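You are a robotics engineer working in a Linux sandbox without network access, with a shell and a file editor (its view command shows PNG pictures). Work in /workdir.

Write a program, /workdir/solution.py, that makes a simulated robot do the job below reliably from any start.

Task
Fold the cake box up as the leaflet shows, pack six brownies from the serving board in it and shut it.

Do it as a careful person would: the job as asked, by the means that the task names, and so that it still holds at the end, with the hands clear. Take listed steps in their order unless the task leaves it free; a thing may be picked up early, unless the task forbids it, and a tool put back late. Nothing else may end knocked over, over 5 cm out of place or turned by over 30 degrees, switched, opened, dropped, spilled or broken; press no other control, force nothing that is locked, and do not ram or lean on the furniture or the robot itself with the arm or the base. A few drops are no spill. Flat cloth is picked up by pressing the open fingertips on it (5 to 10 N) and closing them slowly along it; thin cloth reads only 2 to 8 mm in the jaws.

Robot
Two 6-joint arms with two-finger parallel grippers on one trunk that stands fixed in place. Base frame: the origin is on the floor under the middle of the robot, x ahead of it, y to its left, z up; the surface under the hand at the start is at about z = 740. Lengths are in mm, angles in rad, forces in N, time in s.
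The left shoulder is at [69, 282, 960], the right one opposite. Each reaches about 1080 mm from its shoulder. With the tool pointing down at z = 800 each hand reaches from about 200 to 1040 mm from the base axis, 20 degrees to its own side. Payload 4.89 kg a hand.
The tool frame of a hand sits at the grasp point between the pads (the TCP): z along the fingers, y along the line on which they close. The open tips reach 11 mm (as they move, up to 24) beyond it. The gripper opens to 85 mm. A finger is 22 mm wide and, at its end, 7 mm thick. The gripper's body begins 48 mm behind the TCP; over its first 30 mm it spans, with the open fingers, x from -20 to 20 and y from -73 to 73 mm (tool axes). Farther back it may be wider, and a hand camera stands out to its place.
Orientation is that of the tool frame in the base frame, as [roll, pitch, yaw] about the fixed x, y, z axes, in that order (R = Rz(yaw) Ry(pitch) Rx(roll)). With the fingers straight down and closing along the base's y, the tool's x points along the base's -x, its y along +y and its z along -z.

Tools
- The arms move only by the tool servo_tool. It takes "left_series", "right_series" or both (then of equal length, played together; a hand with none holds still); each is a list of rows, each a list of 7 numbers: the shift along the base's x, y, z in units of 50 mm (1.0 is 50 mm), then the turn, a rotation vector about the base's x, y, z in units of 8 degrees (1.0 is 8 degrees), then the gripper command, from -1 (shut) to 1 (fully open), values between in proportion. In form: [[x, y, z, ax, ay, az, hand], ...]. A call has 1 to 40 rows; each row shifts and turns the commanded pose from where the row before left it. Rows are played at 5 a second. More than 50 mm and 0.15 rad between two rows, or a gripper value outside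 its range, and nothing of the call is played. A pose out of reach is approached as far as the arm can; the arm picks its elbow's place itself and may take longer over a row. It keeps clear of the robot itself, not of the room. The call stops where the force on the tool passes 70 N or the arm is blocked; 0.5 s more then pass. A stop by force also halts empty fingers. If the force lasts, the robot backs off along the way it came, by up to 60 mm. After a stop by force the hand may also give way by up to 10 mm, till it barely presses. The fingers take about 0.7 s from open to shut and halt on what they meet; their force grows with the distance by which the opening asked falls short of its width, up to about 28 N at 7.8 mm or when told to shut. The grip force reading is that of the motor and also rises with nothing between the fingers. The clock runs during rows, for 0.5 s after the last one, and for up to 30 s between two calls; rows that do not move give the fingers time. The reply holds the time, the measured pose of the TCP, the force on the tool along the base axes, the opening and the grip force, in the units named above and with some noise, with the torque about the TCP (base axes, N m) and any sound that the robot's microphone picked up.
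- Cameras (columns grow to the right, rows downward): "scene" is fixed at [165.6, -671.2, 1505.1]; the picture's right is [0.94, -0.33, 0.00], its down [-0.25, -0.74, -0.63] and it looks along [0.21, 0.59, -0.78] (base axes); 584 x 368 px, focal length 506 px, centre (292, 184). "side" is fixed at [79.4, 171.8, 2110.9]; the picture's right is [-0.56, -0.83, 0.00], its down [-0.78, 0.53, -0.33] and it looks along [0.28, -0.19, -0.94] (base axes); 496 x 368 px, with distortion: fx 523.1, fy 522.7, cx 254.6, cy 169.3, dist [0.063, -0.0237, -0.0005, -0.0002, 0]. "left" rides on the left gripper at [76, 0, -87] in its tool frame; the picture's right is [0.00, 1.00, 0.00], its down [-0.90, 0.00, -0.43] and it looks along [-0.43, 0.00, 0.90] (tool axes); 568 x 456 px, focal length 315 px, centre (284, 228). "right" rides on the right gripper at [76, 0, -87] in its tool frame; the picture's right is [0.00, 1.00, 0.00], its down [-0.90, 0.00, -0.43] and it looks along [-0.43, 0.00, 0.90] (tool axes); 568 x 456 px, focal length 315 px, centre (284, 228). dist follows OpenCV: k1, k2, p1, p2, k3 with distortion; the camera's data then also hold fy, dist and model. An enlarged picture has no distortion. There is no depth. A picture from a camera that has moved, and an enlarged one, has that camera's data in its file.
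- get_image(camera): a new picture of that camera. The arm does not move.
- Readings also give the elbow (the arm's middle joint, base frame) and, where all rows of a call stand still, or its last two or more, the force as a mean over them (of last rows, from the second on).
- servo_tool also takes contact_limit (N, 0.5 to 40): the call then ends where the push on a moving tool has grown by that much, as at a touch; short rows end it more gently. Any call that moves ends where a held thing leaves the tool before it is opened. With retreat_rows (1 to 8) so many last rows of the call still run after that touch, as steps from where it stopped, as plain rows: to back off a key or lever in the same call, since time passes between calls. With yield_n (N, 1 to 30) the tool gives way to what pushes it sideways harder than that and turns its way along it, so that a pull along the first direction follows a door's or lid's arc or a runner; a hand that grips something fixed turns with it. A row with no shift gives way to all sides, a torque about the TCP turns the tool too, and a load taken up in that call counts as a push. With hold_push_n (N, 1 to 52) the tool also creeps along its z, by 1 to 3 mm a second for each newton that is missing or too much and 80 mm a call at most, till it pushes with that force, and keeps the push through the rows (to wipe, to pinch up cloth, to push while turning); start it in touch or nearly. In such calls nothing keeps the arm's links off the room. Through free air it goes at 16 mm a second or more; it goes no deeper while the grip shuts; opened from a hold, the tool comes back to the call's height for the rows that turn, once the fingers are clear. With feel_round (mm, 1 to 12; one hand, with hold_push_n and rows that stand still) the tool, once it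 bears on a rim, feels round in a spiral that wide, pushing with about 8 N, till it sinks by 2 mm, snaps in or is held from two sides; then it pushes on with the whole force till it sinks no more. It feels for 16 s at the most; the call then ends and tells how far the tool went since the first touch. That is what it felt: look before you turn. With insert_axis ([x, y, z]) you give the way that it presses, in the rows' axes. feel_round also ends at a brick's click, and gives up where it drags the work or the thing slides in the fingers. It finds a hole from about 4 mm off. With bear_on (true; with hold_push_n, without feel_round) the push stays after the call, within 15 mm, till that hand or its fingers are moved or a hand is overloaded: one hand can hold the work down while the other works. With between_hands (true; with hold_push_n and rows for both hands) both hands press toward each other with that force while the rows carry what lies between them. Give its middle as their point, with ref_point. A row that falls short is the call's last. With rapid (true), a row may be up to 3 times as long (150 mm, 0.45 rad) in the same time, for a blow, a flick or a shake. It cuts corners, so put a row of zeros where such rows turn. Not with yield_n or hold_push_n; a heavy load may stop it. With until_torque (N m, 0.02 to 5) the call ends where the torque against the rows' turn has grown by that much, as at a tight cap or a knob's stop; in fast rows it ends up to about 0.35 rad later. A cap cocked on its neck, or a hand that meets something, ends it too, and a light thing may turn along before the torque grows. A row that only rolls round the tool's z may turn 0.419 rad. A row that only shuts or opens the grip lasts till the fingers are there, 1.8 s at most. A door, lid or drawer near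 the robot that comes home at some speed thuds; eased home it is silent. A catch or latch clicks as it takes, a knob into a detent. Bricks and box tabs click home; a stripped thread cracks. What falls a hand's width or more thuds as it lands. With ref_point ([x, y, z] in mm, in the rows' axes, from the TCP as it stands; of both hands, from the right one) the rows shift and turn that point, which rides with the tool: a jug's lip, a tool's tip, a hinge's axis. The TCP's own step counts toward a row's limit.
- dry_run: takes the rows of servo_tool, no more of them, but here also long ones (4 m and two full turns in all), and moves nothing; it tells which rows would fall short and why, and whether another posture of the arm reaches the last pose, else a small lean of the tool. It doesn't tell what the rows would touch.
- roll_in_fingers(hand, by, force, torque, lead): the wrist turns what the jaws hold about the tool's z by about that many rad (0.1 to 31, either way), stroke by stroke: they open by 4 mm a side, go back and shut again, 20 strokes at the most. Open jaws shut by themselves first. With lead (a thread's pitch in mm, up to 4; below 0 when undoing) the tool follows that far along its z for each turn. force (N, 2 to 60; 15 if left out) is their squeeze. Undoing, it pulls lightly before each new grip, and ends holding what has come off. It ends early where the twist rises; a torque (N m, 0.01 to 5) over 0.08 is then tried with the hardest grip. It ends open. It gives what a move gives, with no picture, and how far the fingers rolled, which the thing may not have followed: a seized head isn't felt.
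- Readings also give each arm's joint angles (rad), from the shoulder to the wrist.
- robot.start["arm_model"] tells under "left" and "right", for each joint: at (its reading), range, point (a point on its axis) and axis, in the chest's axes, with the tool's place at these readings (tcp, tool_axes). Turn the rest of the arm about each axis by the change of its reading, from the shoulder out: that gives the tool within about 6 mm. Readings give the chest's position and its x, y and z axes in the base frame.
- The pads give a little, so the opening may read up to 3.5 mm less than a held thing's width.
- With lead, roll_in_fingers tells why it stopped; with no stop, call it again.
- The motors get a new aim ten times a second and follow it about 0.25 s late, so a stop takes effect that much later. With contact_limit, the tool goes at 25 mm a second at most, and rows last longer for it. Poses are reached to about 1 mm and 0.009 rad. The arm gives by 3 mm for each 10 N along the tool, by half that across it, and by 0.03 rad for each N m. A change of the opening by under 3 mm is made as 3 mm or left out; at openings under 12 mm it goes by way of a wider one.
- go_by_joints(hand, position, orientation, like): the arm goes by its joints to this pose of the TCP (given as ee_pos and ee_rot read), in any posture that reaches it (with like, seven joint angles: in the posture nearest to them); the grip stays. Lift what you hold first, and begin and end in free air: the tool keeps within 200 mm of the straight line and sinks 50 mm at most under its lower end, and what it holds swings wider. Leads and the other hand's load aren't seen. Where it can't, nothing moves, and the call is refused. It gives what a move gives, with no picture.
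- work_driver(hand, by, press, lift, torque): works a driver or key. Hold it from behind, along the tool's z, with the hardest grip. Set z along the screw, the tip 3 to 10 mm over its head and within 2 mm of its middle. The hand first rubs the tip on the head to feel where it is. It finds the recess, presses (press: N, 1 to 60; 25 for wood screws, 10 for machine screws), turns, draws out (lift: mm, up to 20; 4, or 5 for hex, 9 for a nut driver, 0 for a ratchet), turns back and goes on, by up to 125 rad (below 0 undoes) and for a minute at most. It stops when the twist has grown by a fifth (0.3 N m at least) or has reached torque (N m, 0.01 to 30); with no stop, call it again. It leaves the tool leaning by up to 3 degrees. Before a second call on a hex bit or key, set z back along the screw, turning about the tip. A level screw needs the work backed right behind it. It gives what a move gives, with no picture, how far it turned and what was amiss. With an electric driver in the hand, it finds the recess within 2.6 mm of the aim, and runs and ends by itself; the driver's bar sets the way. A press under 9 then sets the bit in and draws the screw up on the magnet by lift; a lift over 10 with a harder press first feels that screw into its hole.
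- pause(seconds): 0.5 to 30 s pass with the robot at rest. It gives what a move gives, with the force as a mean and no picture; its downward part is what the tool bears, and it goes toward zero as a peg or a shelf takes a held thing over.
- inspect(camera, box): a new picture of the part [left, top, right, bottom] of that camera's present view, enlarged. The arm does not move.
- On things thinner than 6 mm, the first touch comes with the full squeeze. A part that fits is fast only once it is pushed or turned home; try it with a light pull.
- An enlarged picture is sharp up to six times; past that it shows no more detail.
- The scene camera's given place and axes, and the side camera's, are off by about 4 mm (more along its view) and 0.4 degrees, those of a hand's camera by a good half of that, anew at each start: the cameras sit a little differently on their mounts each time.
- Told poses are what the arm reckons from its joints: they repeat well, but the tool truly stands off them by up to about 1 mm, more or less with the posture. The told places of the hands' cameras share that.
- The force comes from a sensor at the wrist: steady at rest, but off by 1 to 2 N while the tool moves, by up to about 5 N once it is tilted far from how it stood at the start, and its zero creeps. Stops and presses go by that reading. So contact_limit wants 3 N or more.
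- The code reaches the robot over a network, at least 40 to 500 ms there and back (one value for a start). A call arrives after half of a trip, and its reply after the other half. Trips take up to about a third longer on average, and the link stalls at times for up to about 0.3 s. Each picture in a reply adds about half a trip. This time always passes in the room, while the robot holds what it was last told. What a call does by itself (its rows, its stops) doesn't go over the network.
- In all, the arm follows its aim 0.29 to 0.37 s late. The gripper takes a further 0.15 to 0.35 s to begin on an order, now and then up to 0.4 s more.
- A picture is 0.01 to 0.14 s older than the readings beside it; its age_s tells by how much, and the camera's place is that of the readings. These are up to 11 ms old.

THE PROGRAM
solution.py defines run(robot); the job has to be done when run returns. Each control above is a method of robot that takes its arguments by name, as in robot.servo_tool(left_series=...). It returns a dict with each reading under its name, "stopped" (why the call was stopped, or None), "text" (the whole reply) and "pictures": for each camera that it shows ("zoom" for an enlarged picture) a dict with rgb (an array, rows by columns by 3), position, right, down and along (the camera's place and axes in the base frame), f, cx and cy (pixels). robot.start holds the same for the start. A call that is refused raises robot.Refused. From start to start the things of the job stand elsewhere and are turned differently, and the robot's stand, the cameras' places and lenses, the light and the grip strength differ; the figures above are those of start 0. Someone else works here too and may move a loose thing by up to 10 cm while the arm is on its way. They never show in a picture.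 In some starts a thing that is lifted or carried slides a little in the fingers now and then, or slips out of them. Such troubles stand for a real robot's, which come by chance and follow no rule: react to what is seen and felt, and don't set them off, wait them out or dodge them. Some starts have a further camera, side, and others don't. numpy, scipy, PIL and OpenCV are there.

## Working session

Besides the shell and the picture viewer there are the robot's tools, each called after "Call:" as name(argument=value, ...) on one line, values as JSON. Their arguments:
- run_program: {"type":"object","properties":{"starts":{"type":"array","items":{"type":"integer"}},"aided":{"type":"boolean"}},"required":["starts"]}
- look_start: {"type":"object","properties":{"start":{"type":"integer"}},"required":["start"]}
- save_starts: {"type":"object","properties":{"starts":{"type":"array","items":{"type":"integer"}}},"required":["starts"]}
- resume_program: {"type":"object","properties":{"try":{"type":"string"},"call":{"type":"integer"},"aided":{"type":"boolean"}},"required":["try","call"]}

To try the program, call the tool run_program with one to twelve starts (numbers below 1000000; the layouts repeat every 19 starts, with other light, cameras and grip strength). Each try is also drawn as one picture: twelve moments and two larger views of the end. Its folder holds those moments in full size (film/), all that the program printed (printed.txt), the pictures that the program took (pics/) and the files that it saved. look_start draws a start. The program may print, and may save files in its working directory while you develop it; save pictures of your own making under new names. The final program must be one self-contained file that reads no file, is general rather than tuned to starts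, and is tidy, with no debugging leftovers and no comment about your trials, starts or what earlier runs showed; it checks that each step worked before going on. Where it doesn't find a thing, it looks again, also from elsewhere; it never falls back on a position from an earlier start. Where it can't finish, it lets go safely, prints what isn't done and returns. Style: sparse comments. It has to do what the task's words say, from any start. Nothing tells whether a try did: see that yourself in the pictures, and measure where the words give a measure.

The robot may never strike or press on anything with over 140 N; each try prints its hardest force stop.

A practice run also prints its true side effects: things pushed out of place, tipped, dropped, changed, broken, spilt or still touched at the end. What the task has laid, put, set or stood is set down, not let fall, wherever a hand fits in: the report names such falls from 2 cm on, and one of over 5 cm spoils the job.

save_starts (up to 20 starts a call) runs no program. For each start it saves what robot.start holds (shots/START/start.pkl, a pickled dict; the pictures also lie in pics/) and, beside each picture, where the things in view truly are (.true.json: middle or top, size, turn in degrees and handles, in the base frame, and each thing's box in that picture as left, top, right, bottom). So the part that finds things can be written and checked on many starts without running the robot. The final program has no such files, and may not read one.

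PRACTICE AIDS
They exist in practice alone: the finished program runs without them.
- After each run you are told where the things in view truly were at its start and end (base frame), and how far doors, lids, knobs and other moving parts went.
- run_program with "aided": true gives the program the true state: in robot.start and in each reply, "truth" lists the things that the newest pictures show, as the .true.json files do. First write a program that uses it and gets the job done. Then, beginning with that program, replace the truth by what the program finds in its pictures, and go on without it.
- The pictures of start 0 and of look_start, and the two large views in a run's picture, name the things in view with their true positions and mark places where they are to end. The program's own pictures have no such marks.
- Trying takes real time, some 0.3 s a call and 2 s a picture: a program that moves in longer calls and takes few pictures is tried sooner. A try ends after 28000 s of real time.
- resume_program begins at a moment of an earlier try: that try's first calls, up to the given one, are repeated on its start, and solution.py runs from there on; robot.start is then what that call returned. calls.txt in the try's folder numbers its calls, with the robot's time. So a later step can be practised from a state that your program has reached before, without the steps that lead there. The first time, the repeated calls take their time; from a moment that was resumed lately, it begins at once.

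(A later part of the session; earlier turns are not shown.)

```bash
cd /workdir/dev; ls -la; wc -l p1.py p2.py; cat p1.py
```

```text
total 376
drwxr-xr-x 2 agent agent  4096 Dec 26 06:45 .
drwxr-xr-x 7 agent agent  4096 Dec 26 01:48 ..
-rw-r--r-- 1 agent agent  1546 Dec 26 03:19 cols.py
-rw-r--r-- 1 agent agent  3588 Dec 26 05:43 dbg.py
-rw-r--r-- 1 agent agent   989 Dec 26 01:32 e1.py
-rw-r--r-- 1 agent agent   840 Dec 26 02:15 e10.py
-rw-r--r-- 1 agent agent  2254 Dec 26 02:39 e11.py
-rw-r--r-- 1 agent agent   866 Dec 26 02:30 e12.py
-rw-r--r-- 1 agent agent  1535 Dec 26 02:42 e13.py
-rw-r--r-- 1 agent agent   977 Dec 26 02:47 e14.py
-rw-r--r-- 1 agent agent  1325 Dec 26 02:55 e15.py
-rw-r--r-- 1 agent agent  1211 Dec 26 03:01 e16.py
-rw-r--r-- 1 agent agent  2525 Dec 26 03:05 e17.py
-rw-r--r-- 1 agent agent  1306 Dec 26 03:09 e18.py
-rw-r--r-- 1 agent agent  3364 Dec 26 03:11 e19.py
-rw-r--r-- 1 agent agent  1047 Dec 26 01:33 e2.py
-rw-r--r-- 1 agent agent  1148 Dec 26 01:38 e3.py
-rw-r--r-- 1 agent agent  1186 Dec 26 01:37 e4.py
-rw-r--r-- 1 agent agent  1295 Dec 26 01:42 e5.py
-rw-r--r-- 1 agent agent   706 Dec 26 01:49 e6.py
-rw-r--r-- 1 agent agent  1076 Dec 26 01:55 e7.py
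-rw-r--r-- 1 agent agent  1080 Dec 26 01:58 e8.py
-rw-r--r-- 1 agent agent   791 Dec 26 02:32 e9.py
-rw-r--r-- 1 agent agent  2639 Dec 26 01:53 kin.py
-rw-r--r-- 1 agent agent   920 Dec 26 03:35 km.py
-rw-r--r-- 1 agent agent   832 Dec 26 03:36 km2.py
-rw-r--r-- 1 agent agent   940 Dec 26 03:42 ld.py
-rw-r--r-- 1 agent agent 11585 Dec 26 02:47 lib0.py
-rw-r--r-- 1 agent agent  3807 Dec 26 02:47 lib1.py
-rw-r--r-- 1 agent agent  1610 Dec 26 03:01 lib2.py
-rw-r--r-- 1 agent agent   552 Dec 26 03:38 m3.py
-rw-r--r-- 1 agent agent   142 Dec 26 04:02 m4.py
-rw-r--r-- 1 agent agent   780 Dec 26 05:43 mk.py
-rwxr-xr-x 1 agent agent    55 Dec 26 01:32 mk.sh
-rw-r--r-- 1 agent agent  2238 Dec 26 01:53 mock.py
-rw-r--r-- 1 agent agent  4904 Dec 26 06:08 mock2.py
-rw-r--r-- 1 agent agent   626 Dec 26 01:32 mont.py
-rw-r--r-- 1 agent agent 22435 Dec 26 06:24 p1.py
-rw-r--r-- 1 agent agent 21595 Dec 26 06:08 p1_064.py
-rw-r--r-- 1 agent agent 29961 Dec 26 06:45 p2.py
-rw-r--r-- 1 agent agent 28639 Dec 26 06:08 p2_064.py
-rw-r--r-- 1 agent agent 26868 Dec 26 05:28 p2_old.py
-rw-r--r-- 1 agent agent  1187 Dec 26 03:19 rect.py
-rw-r--r-- 1 agent agent   629 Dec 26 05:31 smoke.py
-rw-r--r-- 1 agent agent   563 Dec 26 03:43 t1.py
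-rw-r--r-- 1 agent agent   484 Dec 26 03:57 t2.py
-rw-r--r-- 1 agent agent   259 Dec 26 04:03 t3.py
-rw-r--r-- 1 agent agent   695 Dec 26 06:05 t4.py
-rw-r--r-- 1 agent agent  1332 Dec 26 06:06 t5.py
-rw-r--r-- 1 agent agent   597 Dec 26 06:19 t6.py
-rw-r--r-- 1 agent agent   936 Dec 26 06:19 t7.py
-rw-r--r-- 1 agent agent  1072 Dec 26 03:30 tb.py
-rw-r--r-- 1 agent agent  1164 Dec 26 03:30 tb2.py
-rw-r--r-- 1 agent agent  1494 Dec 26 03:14 top.py
-rw-r--r-- 1 agent agent  1009 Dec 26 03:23 tv.py
-rw-r--r-- 1 agent agent   591 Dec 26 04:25 x_creep.py
-rw-r--r-- 1 agent agent   860 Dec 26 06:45 x_exp.py
-rw-r--r-- 1 agent agent   825 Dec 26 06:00 x_pk.py
-rw-r--r-- 1 agent agent  1789 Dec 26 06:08 x_roll.py
-rw-r--r-- 1 agent agent    15 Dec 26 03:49 x_shut.py
-rw-r--r-- 1 agent agent   342 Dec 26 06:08 x_tr.py
-rw-r--r-- 1 agent agent    13 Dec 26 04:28 x_v.py
  486 p1.py
  575 p2.py
 1061 total
"""Fold the cake box as its leaflet shows, pack six brownies in it and shut it.

One hand holds the card down while the other folds. Card springs back, so each crease is
bent well past the angle at which it is to rest. Lengths are in mm, angles in degrees.
"""
import re
from contextlib import suppress

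import cv2
import numpy as np
from scipy.optimize import least_squares
from scipy.spatial.transform import Rotation

TABLE = 740.0
NEAR, BACK, UP = np.eye(3)

# The blank in its own frame: x across, y toward the lid, z up from the table.
CARD = 3.0
SIDE_HINGE, SIDE_WIDTH = 81.3, 39.7
EAR_HINGE = 83.0
FRONT_HINGE, BACK_HINGE, WALL = -86.5, 86.6, 39.0
WING_HINGE, WING_WIDTH = 77.0, 31.5
LID_LENGTH, FLAP_WIDTH = 163.2, 30.2
FLAP_HINGE = BACK_HINGE + WALL + LID_LENGTH

BROWNIE, BROWNIE_HEIGHT = 38.0, 22.0
BOARD_LENGTH, BOARD_WIDTH, BOARD_HEIGHT = 440.0, 75.0, 8.0

# Half the breadth of a fingertip, measured across the line on which the fingers close.
FINGER = 11.0


class Stuck(Exception):
    """A step did not work out."""


def sin(angle):
    return np.sin(np.radians(angle))


def cos(angle):
    return np.cos(np.radians(angle))


def polar(radius, angle):
    return radius * np.array([cos(angle), sin(angle)])


def bearing(vector):
    return np.degrees(np.arctan2(vector[1], vector[0]))


def wrap(angle, period=360):
    return (angle + period / 2) % period - period / 2


def unit(vector):
    return np.asarray(vector, float) / np.linalg.norm(vector)


def rotation(vector):
    return Rotation.from_rotvec(vector).as_matrix()


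def tip_reach(opening):
    return np.interp(opening, [0, 20, 45, 65, 85], [23.7, 23.5, 21.5, 17.5, 11.0])


def tip_of(pose):
    return pose[0] + pose[1][:, 2] * tip_reach(pose[2])


def raised(pose, height):
    return pose[0] + UP * height, *pose[1:]


class Frame:
    """A frame on the table whose y points along `heading`; `side` = -1 mirrors its x."""

    def __init__(self, x, y, heading, side=1):
        self.origin, self.heading, self.side = np.array([x, y, TABLE]), heading, side
        self.axes = np.array([[side * sin(heading), cos(heading), 0],
                              [-side * cos(heading), sin(heading), 0], [0, 0, 1]])

    def shifted(self, dx, dy, turn=0):
        return Frame(*self.to_base([dx, dy, 0])[:2], self.heading + turn, self.side)

    def to_base(self, points):
        return np.asarray(points, float) @ self.axes.T + self.origin

    def from_base(self, points):
        return (np.asarray(points, float) - self.origin) @ self.axes

    def patch(self, xs, ys, z):
        """A level grid of points in the base frame, with one row for each y."""
        return self.to_base(np.dstack([*np.meshgrid(xs, ys), np.full((len(ys), len(xs)), z)]))

    def pose(self, at, opening=0, lean=0, toward=BACK, camera=NEAR):
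        """The hand with the middle of its fingertips at `at`, leaning to the side `toward`."""
        z = self.axes @ (-unit(toward) * sin(lean) - UP * cos(lean))
        y = unit(np.cross(z, self.axes @ camera))
        return self.to_base(at) - z * tip_reach(opening), np.c_[np.cross(y, z), y, z], opening

    def jaws(self, one, other):
        """The hand with the inner corners of its fingertips at two points (y, z)."""
        front, back = sorted((np.array(one, float), np.array(other, float)), key=lambda p: p[0])
        return self.pose([0, *(front + back) / 2], np.linalg.norm(back - front), -bearing(back - front))


# ---------------------------------------------------------------- arms


class Arm:
    """Kinematics and rough shape of one arm."""

    JOINTS = [0, 1, 3, 4, 5, 6]

    def __init__(self, model, chest):
        self.zero, self.limits, self.points, self.axes = (
            np.array(model[key], float)[self.JOINTS] for key in ("at", "range", "point", "axis"))
        self.points += chest
        self.limits[2, 0] += 0.25  # short of a straight elbow
        self.axes /= np.linalg.norm(self.axes, axis=1, keepdims=True)
        self.tcp = np.add(model["tcp"], chest)
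        self.tool = Rotation.from_matrix(np.transpose(model["tool_axes"])).as_matrix()

    def forward(self, joints):
        turned, shift, points, axes = np.eye(3), np.zeros(3), [], []
        for point, axis, turn in zip(self.points, self.axes,
                                     rotation(self.axes * (joints - self.zero)[:, None])):
            points.append(turned @ point + shift)
            axes.append(turned @ axis)
            shift, turned = shift + turned @ (point - turn @ point), turned @ turn
        return turned @ self.tcp + shift, turned @ self.tool, np.array(points), np.array(axes)

    def inverse(self, joints, pose):
        """Joints for the pose, near the given ones, and their margin (rad; below 0: no reach)."""
        for _ in range(30):
            tcp, tool, points, axes = self.forward(joints)
            error = np.r_[pose[0] - tcp, 300 * Rotation.from_matrix(pose[1] @ tool.T).as_rotvec()]
            if np.linalg.norm(error) < 0.5:
                break
            jacobian = np.r_[np.cross(axes, tcp - points).T, 300 * axes.T]
            step = jacobian.T @ np.linalg.solve(jacobian @ jacobian.T + 25 * np.eye(6), error)
            joints = joints + step * min(1, 0.3 / np.abs(step).max())
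        else:
            return joints, -1.0
        wrist_radius = np.linalg.norm((points[4] - points[0])[:2])
        return joints, min(*(joints - self.limits[:, 0]), *(self.limits[:, 1] - joints),
                           abs(np.sin(joints[4])), (wrist_radius - 160) / 150)

    def capsules(self, joints, opening):
        tcp, tool, points, axes = self.forward(joints)
        tip, y, spread = tip_reach(opening), opening / 2, opening / 85
        hand = [((0, 0, -80), (0, 0, -270), 42), ((40, 0, -120), (80, 0, -100), 25),
                ((-43, 0, -92), (-43, 0, -110), 22)]
        for s in (-1, 1):
            hand += [((0, s * (y + 3), tip - 8), (0, s * (y + 5), tip - 42), 12),
                     ((0, s * (y + 5), tip - 45), (0, s * 20, -70), 19),
                     ((0, s * (y + 18), tip - 52), (0, s * (53 + 12 * spread), -62 - 22 * spread), 17)]
        out = axes[1] * np.sign(axes[1] @ (points[1] - points[0]))
        elbow = points[2] + out * ((points[1] - points[2]) @ out)
        down = axes[4] * np.sign(axes[4] @ (tcp - points[4]))
        links = [(points[4] - 15 * down, points[4] + 100 * down), (points[4], points[3] - 15 * out),
                 (points[3], points[2]), (points[2], elbow + 15 * out), (elbow, points[1])]
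        return (np.r_[np.array([part[:2] for part in hand]) @ tool.T + tcp, links],
                np.r_[[part[2] for part in hand], 45, 45, 45, 62, 60])


def clearance(one, other):
    """The smallest gap between two sets of capsules."""
    u, v = np.diff(one[0], axis=1), np.diff(other[0], axis=1).transpose(1, 0, 2)
    w = one[0][:, None, 0] - other[0][None, :, 0]
    uu, vv, uv, uw, vw = ((a * b).sum(-1) for a, b in ((u, u), (v, v), (u, v), (u, w), (v, w)))
    s = np.clip((uv * vw - uw * vv) / np.maximum(uu * vv - uv * uv, 1e-6), 0, 1)
    t = np.clip((uv * s + vw) / vv, 0, 1)
    s = np.clip((uv * t - uw) / uu, 0, 1)
    gap = np.linalg.norm(w + u * s[..., None] - v * t[..., None], axis=-1)
    return (gap - one[1][:, None] - other[1]).min()


class Hand:
    """One hand, moved through poses (TCP, tool axes, opening)."""

    def __init__(self, robot, name, readings):
        self.robot, self.name, self.readings = robot, name, readings
        self.arm = Arm(readings["arm_model"][name], readings["chest position"])
        self.aim = (*self.measured(), self.read("gripper_width").clip(0, 85))
        self.other, self.clicks, self.camera_error = None, 0, np.zeros(6)

    def read(self, key):
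        return np.array(self.readings[f"{self.name}_{key}"], float)

    def measured(self):
        return self.read("ee_pos"), Rotation.from_euler("xyz", self.read("ee_rot")).as_matrix()

    def joints(self):
        return self.read("joint angles")[Arm.JOINTS]

    def tip(self):
        return tip_of((*self.measured(), self.aim[2]))

    def force(self):
        self.readings.update(self.robot.pause(seconds=0.6))
        return self.read("mean force")

    def view(self):
        picture = self.robot.get_image(camera=self.name)["pictures"][self.name]
        return View(picture, self.camera_error)

    def offset(self, shift, opening=None):
        return self.aim[0] + shift, self.aim[1], self.aim[2] if opening is None else opening

    def path(self, poses, step):
        path = [self.aim]
        for tcp, tool, opening in poses:
            tcp0, tool0, opening0 = path[-1]
            turn = Rotation.from_matrix(tool @ tool0.T).as_rotvec()
            count = int(np.ceil(max(np.linalg.norm(tcp - tcp0) / step, np.linalg.norm(turn) / 0.13, 0.5)))
            path += [(tcp0 + k * (tcp - tcp0), rotation(k * turn) @ tool0, opening0 + k * (opening - opening0))
                     for k in np.arange(1, count + 1) / count]
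        return path[1:]

    def postures(self, path):
        joints = self.joints()
        for pose in path:
            joints, margin = self.arm.inverse(joints, pose)
            yield margin, self.arm.capsules(joints, pose[2])

    def ease(self, poses, other=None):
        """How well the arm goes through the poses, with the other hand where it is or at `other`.

        Below 0 it meets a joint's limit or the other arm; at 1 it has room to spare.
        """
        *_, (limit, obstacle) = self.other.postures(self.other.path([other or self.other.aim], 60))
        postures = list(self.postures(self.path(poses, 40)))
        if other:
            postures = postures[len(self.path(poses[:1], 40)) - 1:]
        return min(1, limit / 0.4 if other else 1,
                   *(min(margin / 0.4, clearance(shape, obstacle) / 20) for margin, shape in postures))

    def move(self, *poses, **options):
        if self.ease(poses) < 0:
            raise Stuck(f"the {self.name} arm has no room for a move")
        return self.play(*poses, **options)

    def play(self, *poses, step=40, rest=0, **options):
        """Go through the poses, `step` mm a row. Tells whether a touch ended the move."""
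        path = self.path(poses, step)
        path += path[-1:] * rest
        while path:
            rows = [[*(b[0] - a[0]) / 50, *Rotation.from_matrix(b[1] @ a[1].T).as_rotvec(degrees=True) / 8,
                     np.clip(b[2] / 42.5 - 1, -1, 1)] for a, b in zip([self.aim] + path, path[:40])]
            reply = self.robot.servo_tool(**{self.name + "_series": np.array(rows).tolist()}, **options)
            self.readings.update(reply)
            self.clicks += "".join(re.findall(r"heard:.*", reply["text"])).count("click")
            if not reply["stopped"]:
                self.aim, path = path[len(rows) - 1], path[len(rows):]
                continue
            row = re.search(r"row (\d+)", reply["stopped"])
            done = min(int(row[1]), len(rows)) if row else len(rows)
            self.aim = (*self.measured(), path[done - 1][2])
            if "left the tool" in reply["stopped"]:
                path = self.path(path[done:], max(step, 5))
            elif "contact_limit" in options:
                return True
            else:
                raise Stuck(f"the {self.name} hand was stopped: {reply['stopped']}")
        return False

    def touch(self, pose):
        return self.move(pose, step=1.5, contact_limit=3)

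    def press(self, force):
        self.move(self.aim, rest=5, hold_push_n=force, bear_on=True, insert_axis=[0, 0, -1])
        self.aim = (*self.measured(), self.aim[2])

    def let_go(self, shift=(0, 0, 0), step=8):
        """End a press. Its aim lay deeper than the hand, so the aim is taken anew in free air."""
        self.move(self.offset(UP * 30), self.offset(UP * 36 + shift), step=step, rest=3)
        self.aim = (*self.measured(), self.aim[2])

    def withdraw(self):
        """Set down a brownie, if one is held, let go and rise."""
        self.aim = (*self.measured(), self.aim[2])
        if 24 < self.aim[2] < 35 and self.read("grasp_force") > 0.6:
            self.play(self.offset(UP * (TABLE + 3 - self.tip()[2])), step=3, contact_limit=4)
        self.play(self.offset(0, min(85, self.aim[2] + 12)), rest=3)
        self.play(self.offset(UP * max(0, TABLE + 220 - self.tip()[2])), step=10)

    def travel(self, pose, height=70):
        """Go to a pose with the fingertips at least `height` above the table on the way."""
        self.move(*(raised(end, max(0, TABLE + height - tip_of(end)[2])) for end in (self.aim, pose)), pose, rest=1)


# ---------------------------------------------------------------- vision


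class View:
    """A picture and its camera; `error` shifts and turns the camera in its own axes."""

    def __init__(self, picture, error=np.zeros(6)):
        self.picture = picture
        self.place(error)
        self.rgb = np.asarray(picture["rgb"], np.float32) + 2
        smooth = np.log(cv2.GaussianBlur(self.rgb, (0, 0), 1.0))
        self.hue, self.light = smooth[..., 2] - smooth[..., 0], smooth[..., 1]
        self.green = self.light - (smooth[..., 0] + smooth[..., 2]) / 2
        lit = self.light > np.percentile(self.light, 80) - 0.6
        hues = self.hue[lit]
        self.wood_hue = np.percentile(hues[hues < np.percentile(hues, 4) + 0.22], 40) + 0.02
        wood = lit & (self.hue < self.wood_hue + 0.08)
        self.wood_light, self.wood_green = np.median(self.light[wood]), np.median(self.green[wood])

    def place(self, error):
        told = np.transpose([self.picture[key] for key in ("right", "down", "along")])
        self.origin = self.picture["position"] + told @ error[:3]
        self.axes = told @ rotation(error[3:])

    def pixels(self, points):
        local = (points - self.origin) @ self.axes
        return (self.picture["f"] * local[..., :2] / np.maximum(local[..., 2:], 1)
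                + [self.picture["cx"] - 0.5, self.picture["cy"] - 0.5])

    def points(self, pixels, z):
        """Where the pixels' rays meet the level z."""
        flat = (pixels - np.array([self.picture["cx"] - 0.5, self.picture["cy"] - 0.5])) / self.picture["f"]
        rays = flat @ self.axes[:, :2].T + self.axes[:, 2]
        return self.origin + rays * ((z - self.origin[2]) / rays[..., 2])[..., None]

    def sample(self, image, points):
        pixels = self.pixels(points).astype(np.float32)
        return cv2.remap(image, pixels[..., 0], pixels[..., 1], cv2.INTER_LINEAR, borderValue=[np.nan] * 4)

    def card_map(self):
        """1 on card, which is paler in hue than the wood, 0 on wood, NaN where it is dark."""
        card = np.clip((self.hue - self.wood_hue) / 0.26, 0, 1)
        return np.where(self.light > self.wood_light - 0.7, card, np.nan).astype(np.float32)

    def brownie_map(self):
        """Where the picture is reddish brown, like a brownie's top."""
        return ((self.light < self.wood_light - 0.15) & (self.hue < self.wood_hue + 0.33)
                & (self.green < self.wood_green - 0.065))


def outline(*corners, z=CARD, sides=(1, -1)):
    """Points and outward normals along a line that has the card on its left, and its mirror image."""
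    rows = []
    for a, b in zip(np.array(corners, float), np.array(corners[1:], float)):
        along, length = unit(b - a), np.linalg.norm(b - a)
        for t in np.arange(2 + (length - 4) % 4 / 2, length - 1.9, 4):
            x, y = a + along * t
            rows += [(s * x, y, z, s * along[1], -along[0], 0) for s in sides]
    return np.array(rows)


def side_outline(s):
    return outline((84.7, -133.5), (109, -133.5), (119.5, -113.5), (119.5, -83), (121, -83), (121, 83),
                   (119.5, 83), (119.5, 108), (109, 128), (84.7, 128), sides=[s])


def wing_outline(s):
    return outline((85, 133.1), (93, 139.6), (101, 149.6), (108.5, 163.6), (108.5, 270), (77, 282), sides=[s])


FRONT = outline((0, -169.5), (28, -169.5), (31, -172.5), (59, -172.5), (62, -169.5), (76.5, -169.5),
                (79.5, -132.3))
FRONT_WALL = outline((83.5, -125.5), (83.5, -96))
SLOTS = np.r_[outline((27, -77.3), (63.5, -77.3)), outline((63.5, -81.7), (27, -81.7))]
BACK_WALL = outline((83, 96), (83, 125.6))
FLAP = outline((72, 288.8), (61, 319), (0, 319))
LID = np.r_[wing_outline(1), wing_outline(-1), FLAP]
BLANK = np.r_[FRONT, side_outline(1), side_outline(-1), LID]
RIM = outline((0, -88), (80.9, -88), (80.9, 80), z=41.5)


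def search(views, edges, frame, radius, turns):
    """The frame, within `radius` of the given one, in which level edges match the pictures best."""
    cell, middle = 4.0, edges[:, :3].mean(0)
    arm = int(np.linalg.norm(edges[:, :3] - middle, axis=1).max() / cell) + 5
    half = int(radius / cell) + arm
    centre = frame.to_base(middle)
    grid = centre + cell * np.dstack([*np.mgrid[-half:half + 1, -half:half + 1], np.zeros((2 * half + 1,) * 2)])
    maps = np.array([view.sample(view.card_map(), grid) for view in views]) - 0.5
    card = (np.nansum(maps, 0) / np.maximum(np.isfinite(maps).sum(0), 1)).astype(np.float32)
    best = (-1, frame)
    for turn in turns:
        axes = frame.shifted(0, 0, turn).axes
        kernel = np.zeros((2 * arm + 1,) * 2, np.float32)
        for out in (-11, -5, 5, 11):
            cells = np.rint((edges[:, :3] + out * edges[:, 3:] - middle) @ axes.T / cell).astype(int) + arm
            np.add.at(kernel, (cells[:, 0], cells[:, 1]), -np.sign(out) / (2 * len(edges)))
        score = cv2.filter2D(card, -1, kernel)[arm:-arm, arm:-arm]
        if score.max() > best[0]:
            found = grid[arm:-arm, arm:-arm][np.unravel_index(score.argmax(), score.shape)] - axes @ middle
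            best = (score.max(), Frame(*found[:2], frame.heading + turn, frame.side))
    return best


def find_edges(view, frame, edges, reach):
    """Which edge points show a step from card to wood within `reach`, and at which pixels."""
    offsets = np.arange(-reach - 2, reach + 2.1, 0.5)
    points, normals = frame.to_base(edges[:, :3]), edges[:, 3:] @ frame.axes.T
    lines = points[:, None] + normals[:, None] * offsets[:, None]
    rgb = np.mean([view.sample(view.rgb, lines + t * np.cross(UP, normals)[:, None])
                   for t in (-1.5, -0.5, 0.5, 1.5)], 0)
    red = rgb[..., 0]
    pale = (rgb[..., 2] * np.exp(-view.wood_hue) - red) / 0.33
    inside = sum(pale[:, k:k - 8] for k in range(4)) / 4
    outside = sum(pale[:, k + 5:pale.shape[1] + k - 3] for k in range(4)) / 4
    level = red[:, 1:-7]
    plausible = ((inside > 0.55 * level) & (inside < 1.6 * level) & (outside < 0.5 * level)
                 & (red[:, 7:-1] > 0.25 * level) & (level > 0.55 * np.exp(view.wood_light)))
    step = np.nan_to_num(inside - outside)
    peak = np.where(plausible, step, 0).argmax(1).clip(1, step.shape[1] - 2)
    rows = np.arange(len(edges))
    before, top, after = (step[rows, peak + k] for k in (-1, 0, 1))
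    found = plausible[rows, peak] & (top > 0.45 * level[rows, peak]) & (top >= np.maximum(before, after))
    at = offsets[peak + 4] + 0.25 * (after - before) / np.maximum(2 * top - before - after, 1e-3)
    return found, view.pixels(points + normals * at[:, None])[found]


def fit(views, frame, edges, calibrate=False):
    """Refine a frame on the edges in the views of one camera, with that camera's error if asked.

    Returns the frame, the error and which edge points were seen in their place.
    """
    error = np.zeros(6 if calibrate else 0)
    spread = np.array([100, 100, 100, 3, 3, 8, 0.005, 0.005, 0.005])[:3 + len(error)]

    def misfit(values, matches, slack):
        moved, gaps = frame.shifted(*values[:3]), []
        for view, (found, pixels) in zip(views, matches):
            if calibrate:
                view.place(values[3:])
            seen = moved.from_base(view.points(pixels, TABLE + edges[found, 2]))
            gaps.extend(((seen - edges[found, :3]) * edges[found, 3:]).sum(1))
        return np.r_[slack * np.arctan(np.divide(gaps, slack)), 2 * values / spread]

    for reach in (14, 10, 6, 3):
        matches = [find_edges(view, frame, edges, reach) for view in views]
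        values = least_squares(misfit, np.r_[0, 0, 0, error], args=(matches, reach / 2), x_scale="jac").x
        misfit(values, matches, 1)
        frame, error = frame.shifted(*values[:3]), values[3:]
    return frame, error, np.any([find_edges(view, frame, edges, 2)[0] for view in views], 0)


def firmness(edges, seen):
    """How many of the seen edge points' worth fix a frame in its worst direction."""
    points, normals = edges[seen, :3] - edges[:, :3].mean(0), edges[seen, 3:]
    rows = np.c_[normals[:, :2], np.cross(points, normals)[:, 2] / 60]
    return np.linalg.eigvalsh(rows.T @ rows)[0]


def brownie_corners(x, y, z, heading):
    """The centres of a brownie's rounded corners."""
    half = BROWNIE / 2 - 3
    return Frame(x, y, heading).to_base([(a, b, z + c) for a in (-half, half) for b in (-half, half)
                                         for c in (3, BROWNIE_HEIGHT - 3)])


def find_brownies(view, floor):
    """Frames of the brownies in a view, fitted to their outlines; `floor` gives the level under a point."""
    tops = view.brownie_map()
    mask = (tops | (view.light < view.wood_light - 1.45)).astype(np.uint8)
    for operation in (cv2.MORPH_CLOSE, cv2.MORPH_OPEN):
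        mask = cv2.morphologyEx(mask, operation, np.ones((3, 3)))
    count, labels = cv2.connectedComponents(mask)
    directions, found = polar(1, np.arange(0, 360, 10)), []
    for label in np.flatnonzero(np.bincount(labels[tops], minlength=count)[1:] > 30) + 1:
        pixels = np.argwhere(labels == label)[:, ::-1].astype(float)
        middle = view.points(pixels.mean(0), TABLE + 15)
        scale = (middle - view.origin) @ view.axes[:, 2] / view.picture["f"]
        if not (scale > 0 and 0.5 < len(pixels) * (scale / BROWNIE) ** 2 < 3):
            continue
        z, extent = floor(middle), (pixels @ directions).max(0)

        def misfit(values):
            corners = view.pixels(brownie_corners(*values[:2], z, values[2]))
            return (extent - (corners @ directions).max(0)) * scale - values[3]

        best = min((least_squares(misfit, [*middle[:2], turn, 0], loss="soft_l1") for turn in (0, 30, 60)),
                   key=lambda result: result.cost)
        if best.fun.std() < 0.8 + scale / 2 and abs(best.x[3] - 2) < 1.5 + scale:
            found.append(Frame(*best.x[:3]))
    return found
```

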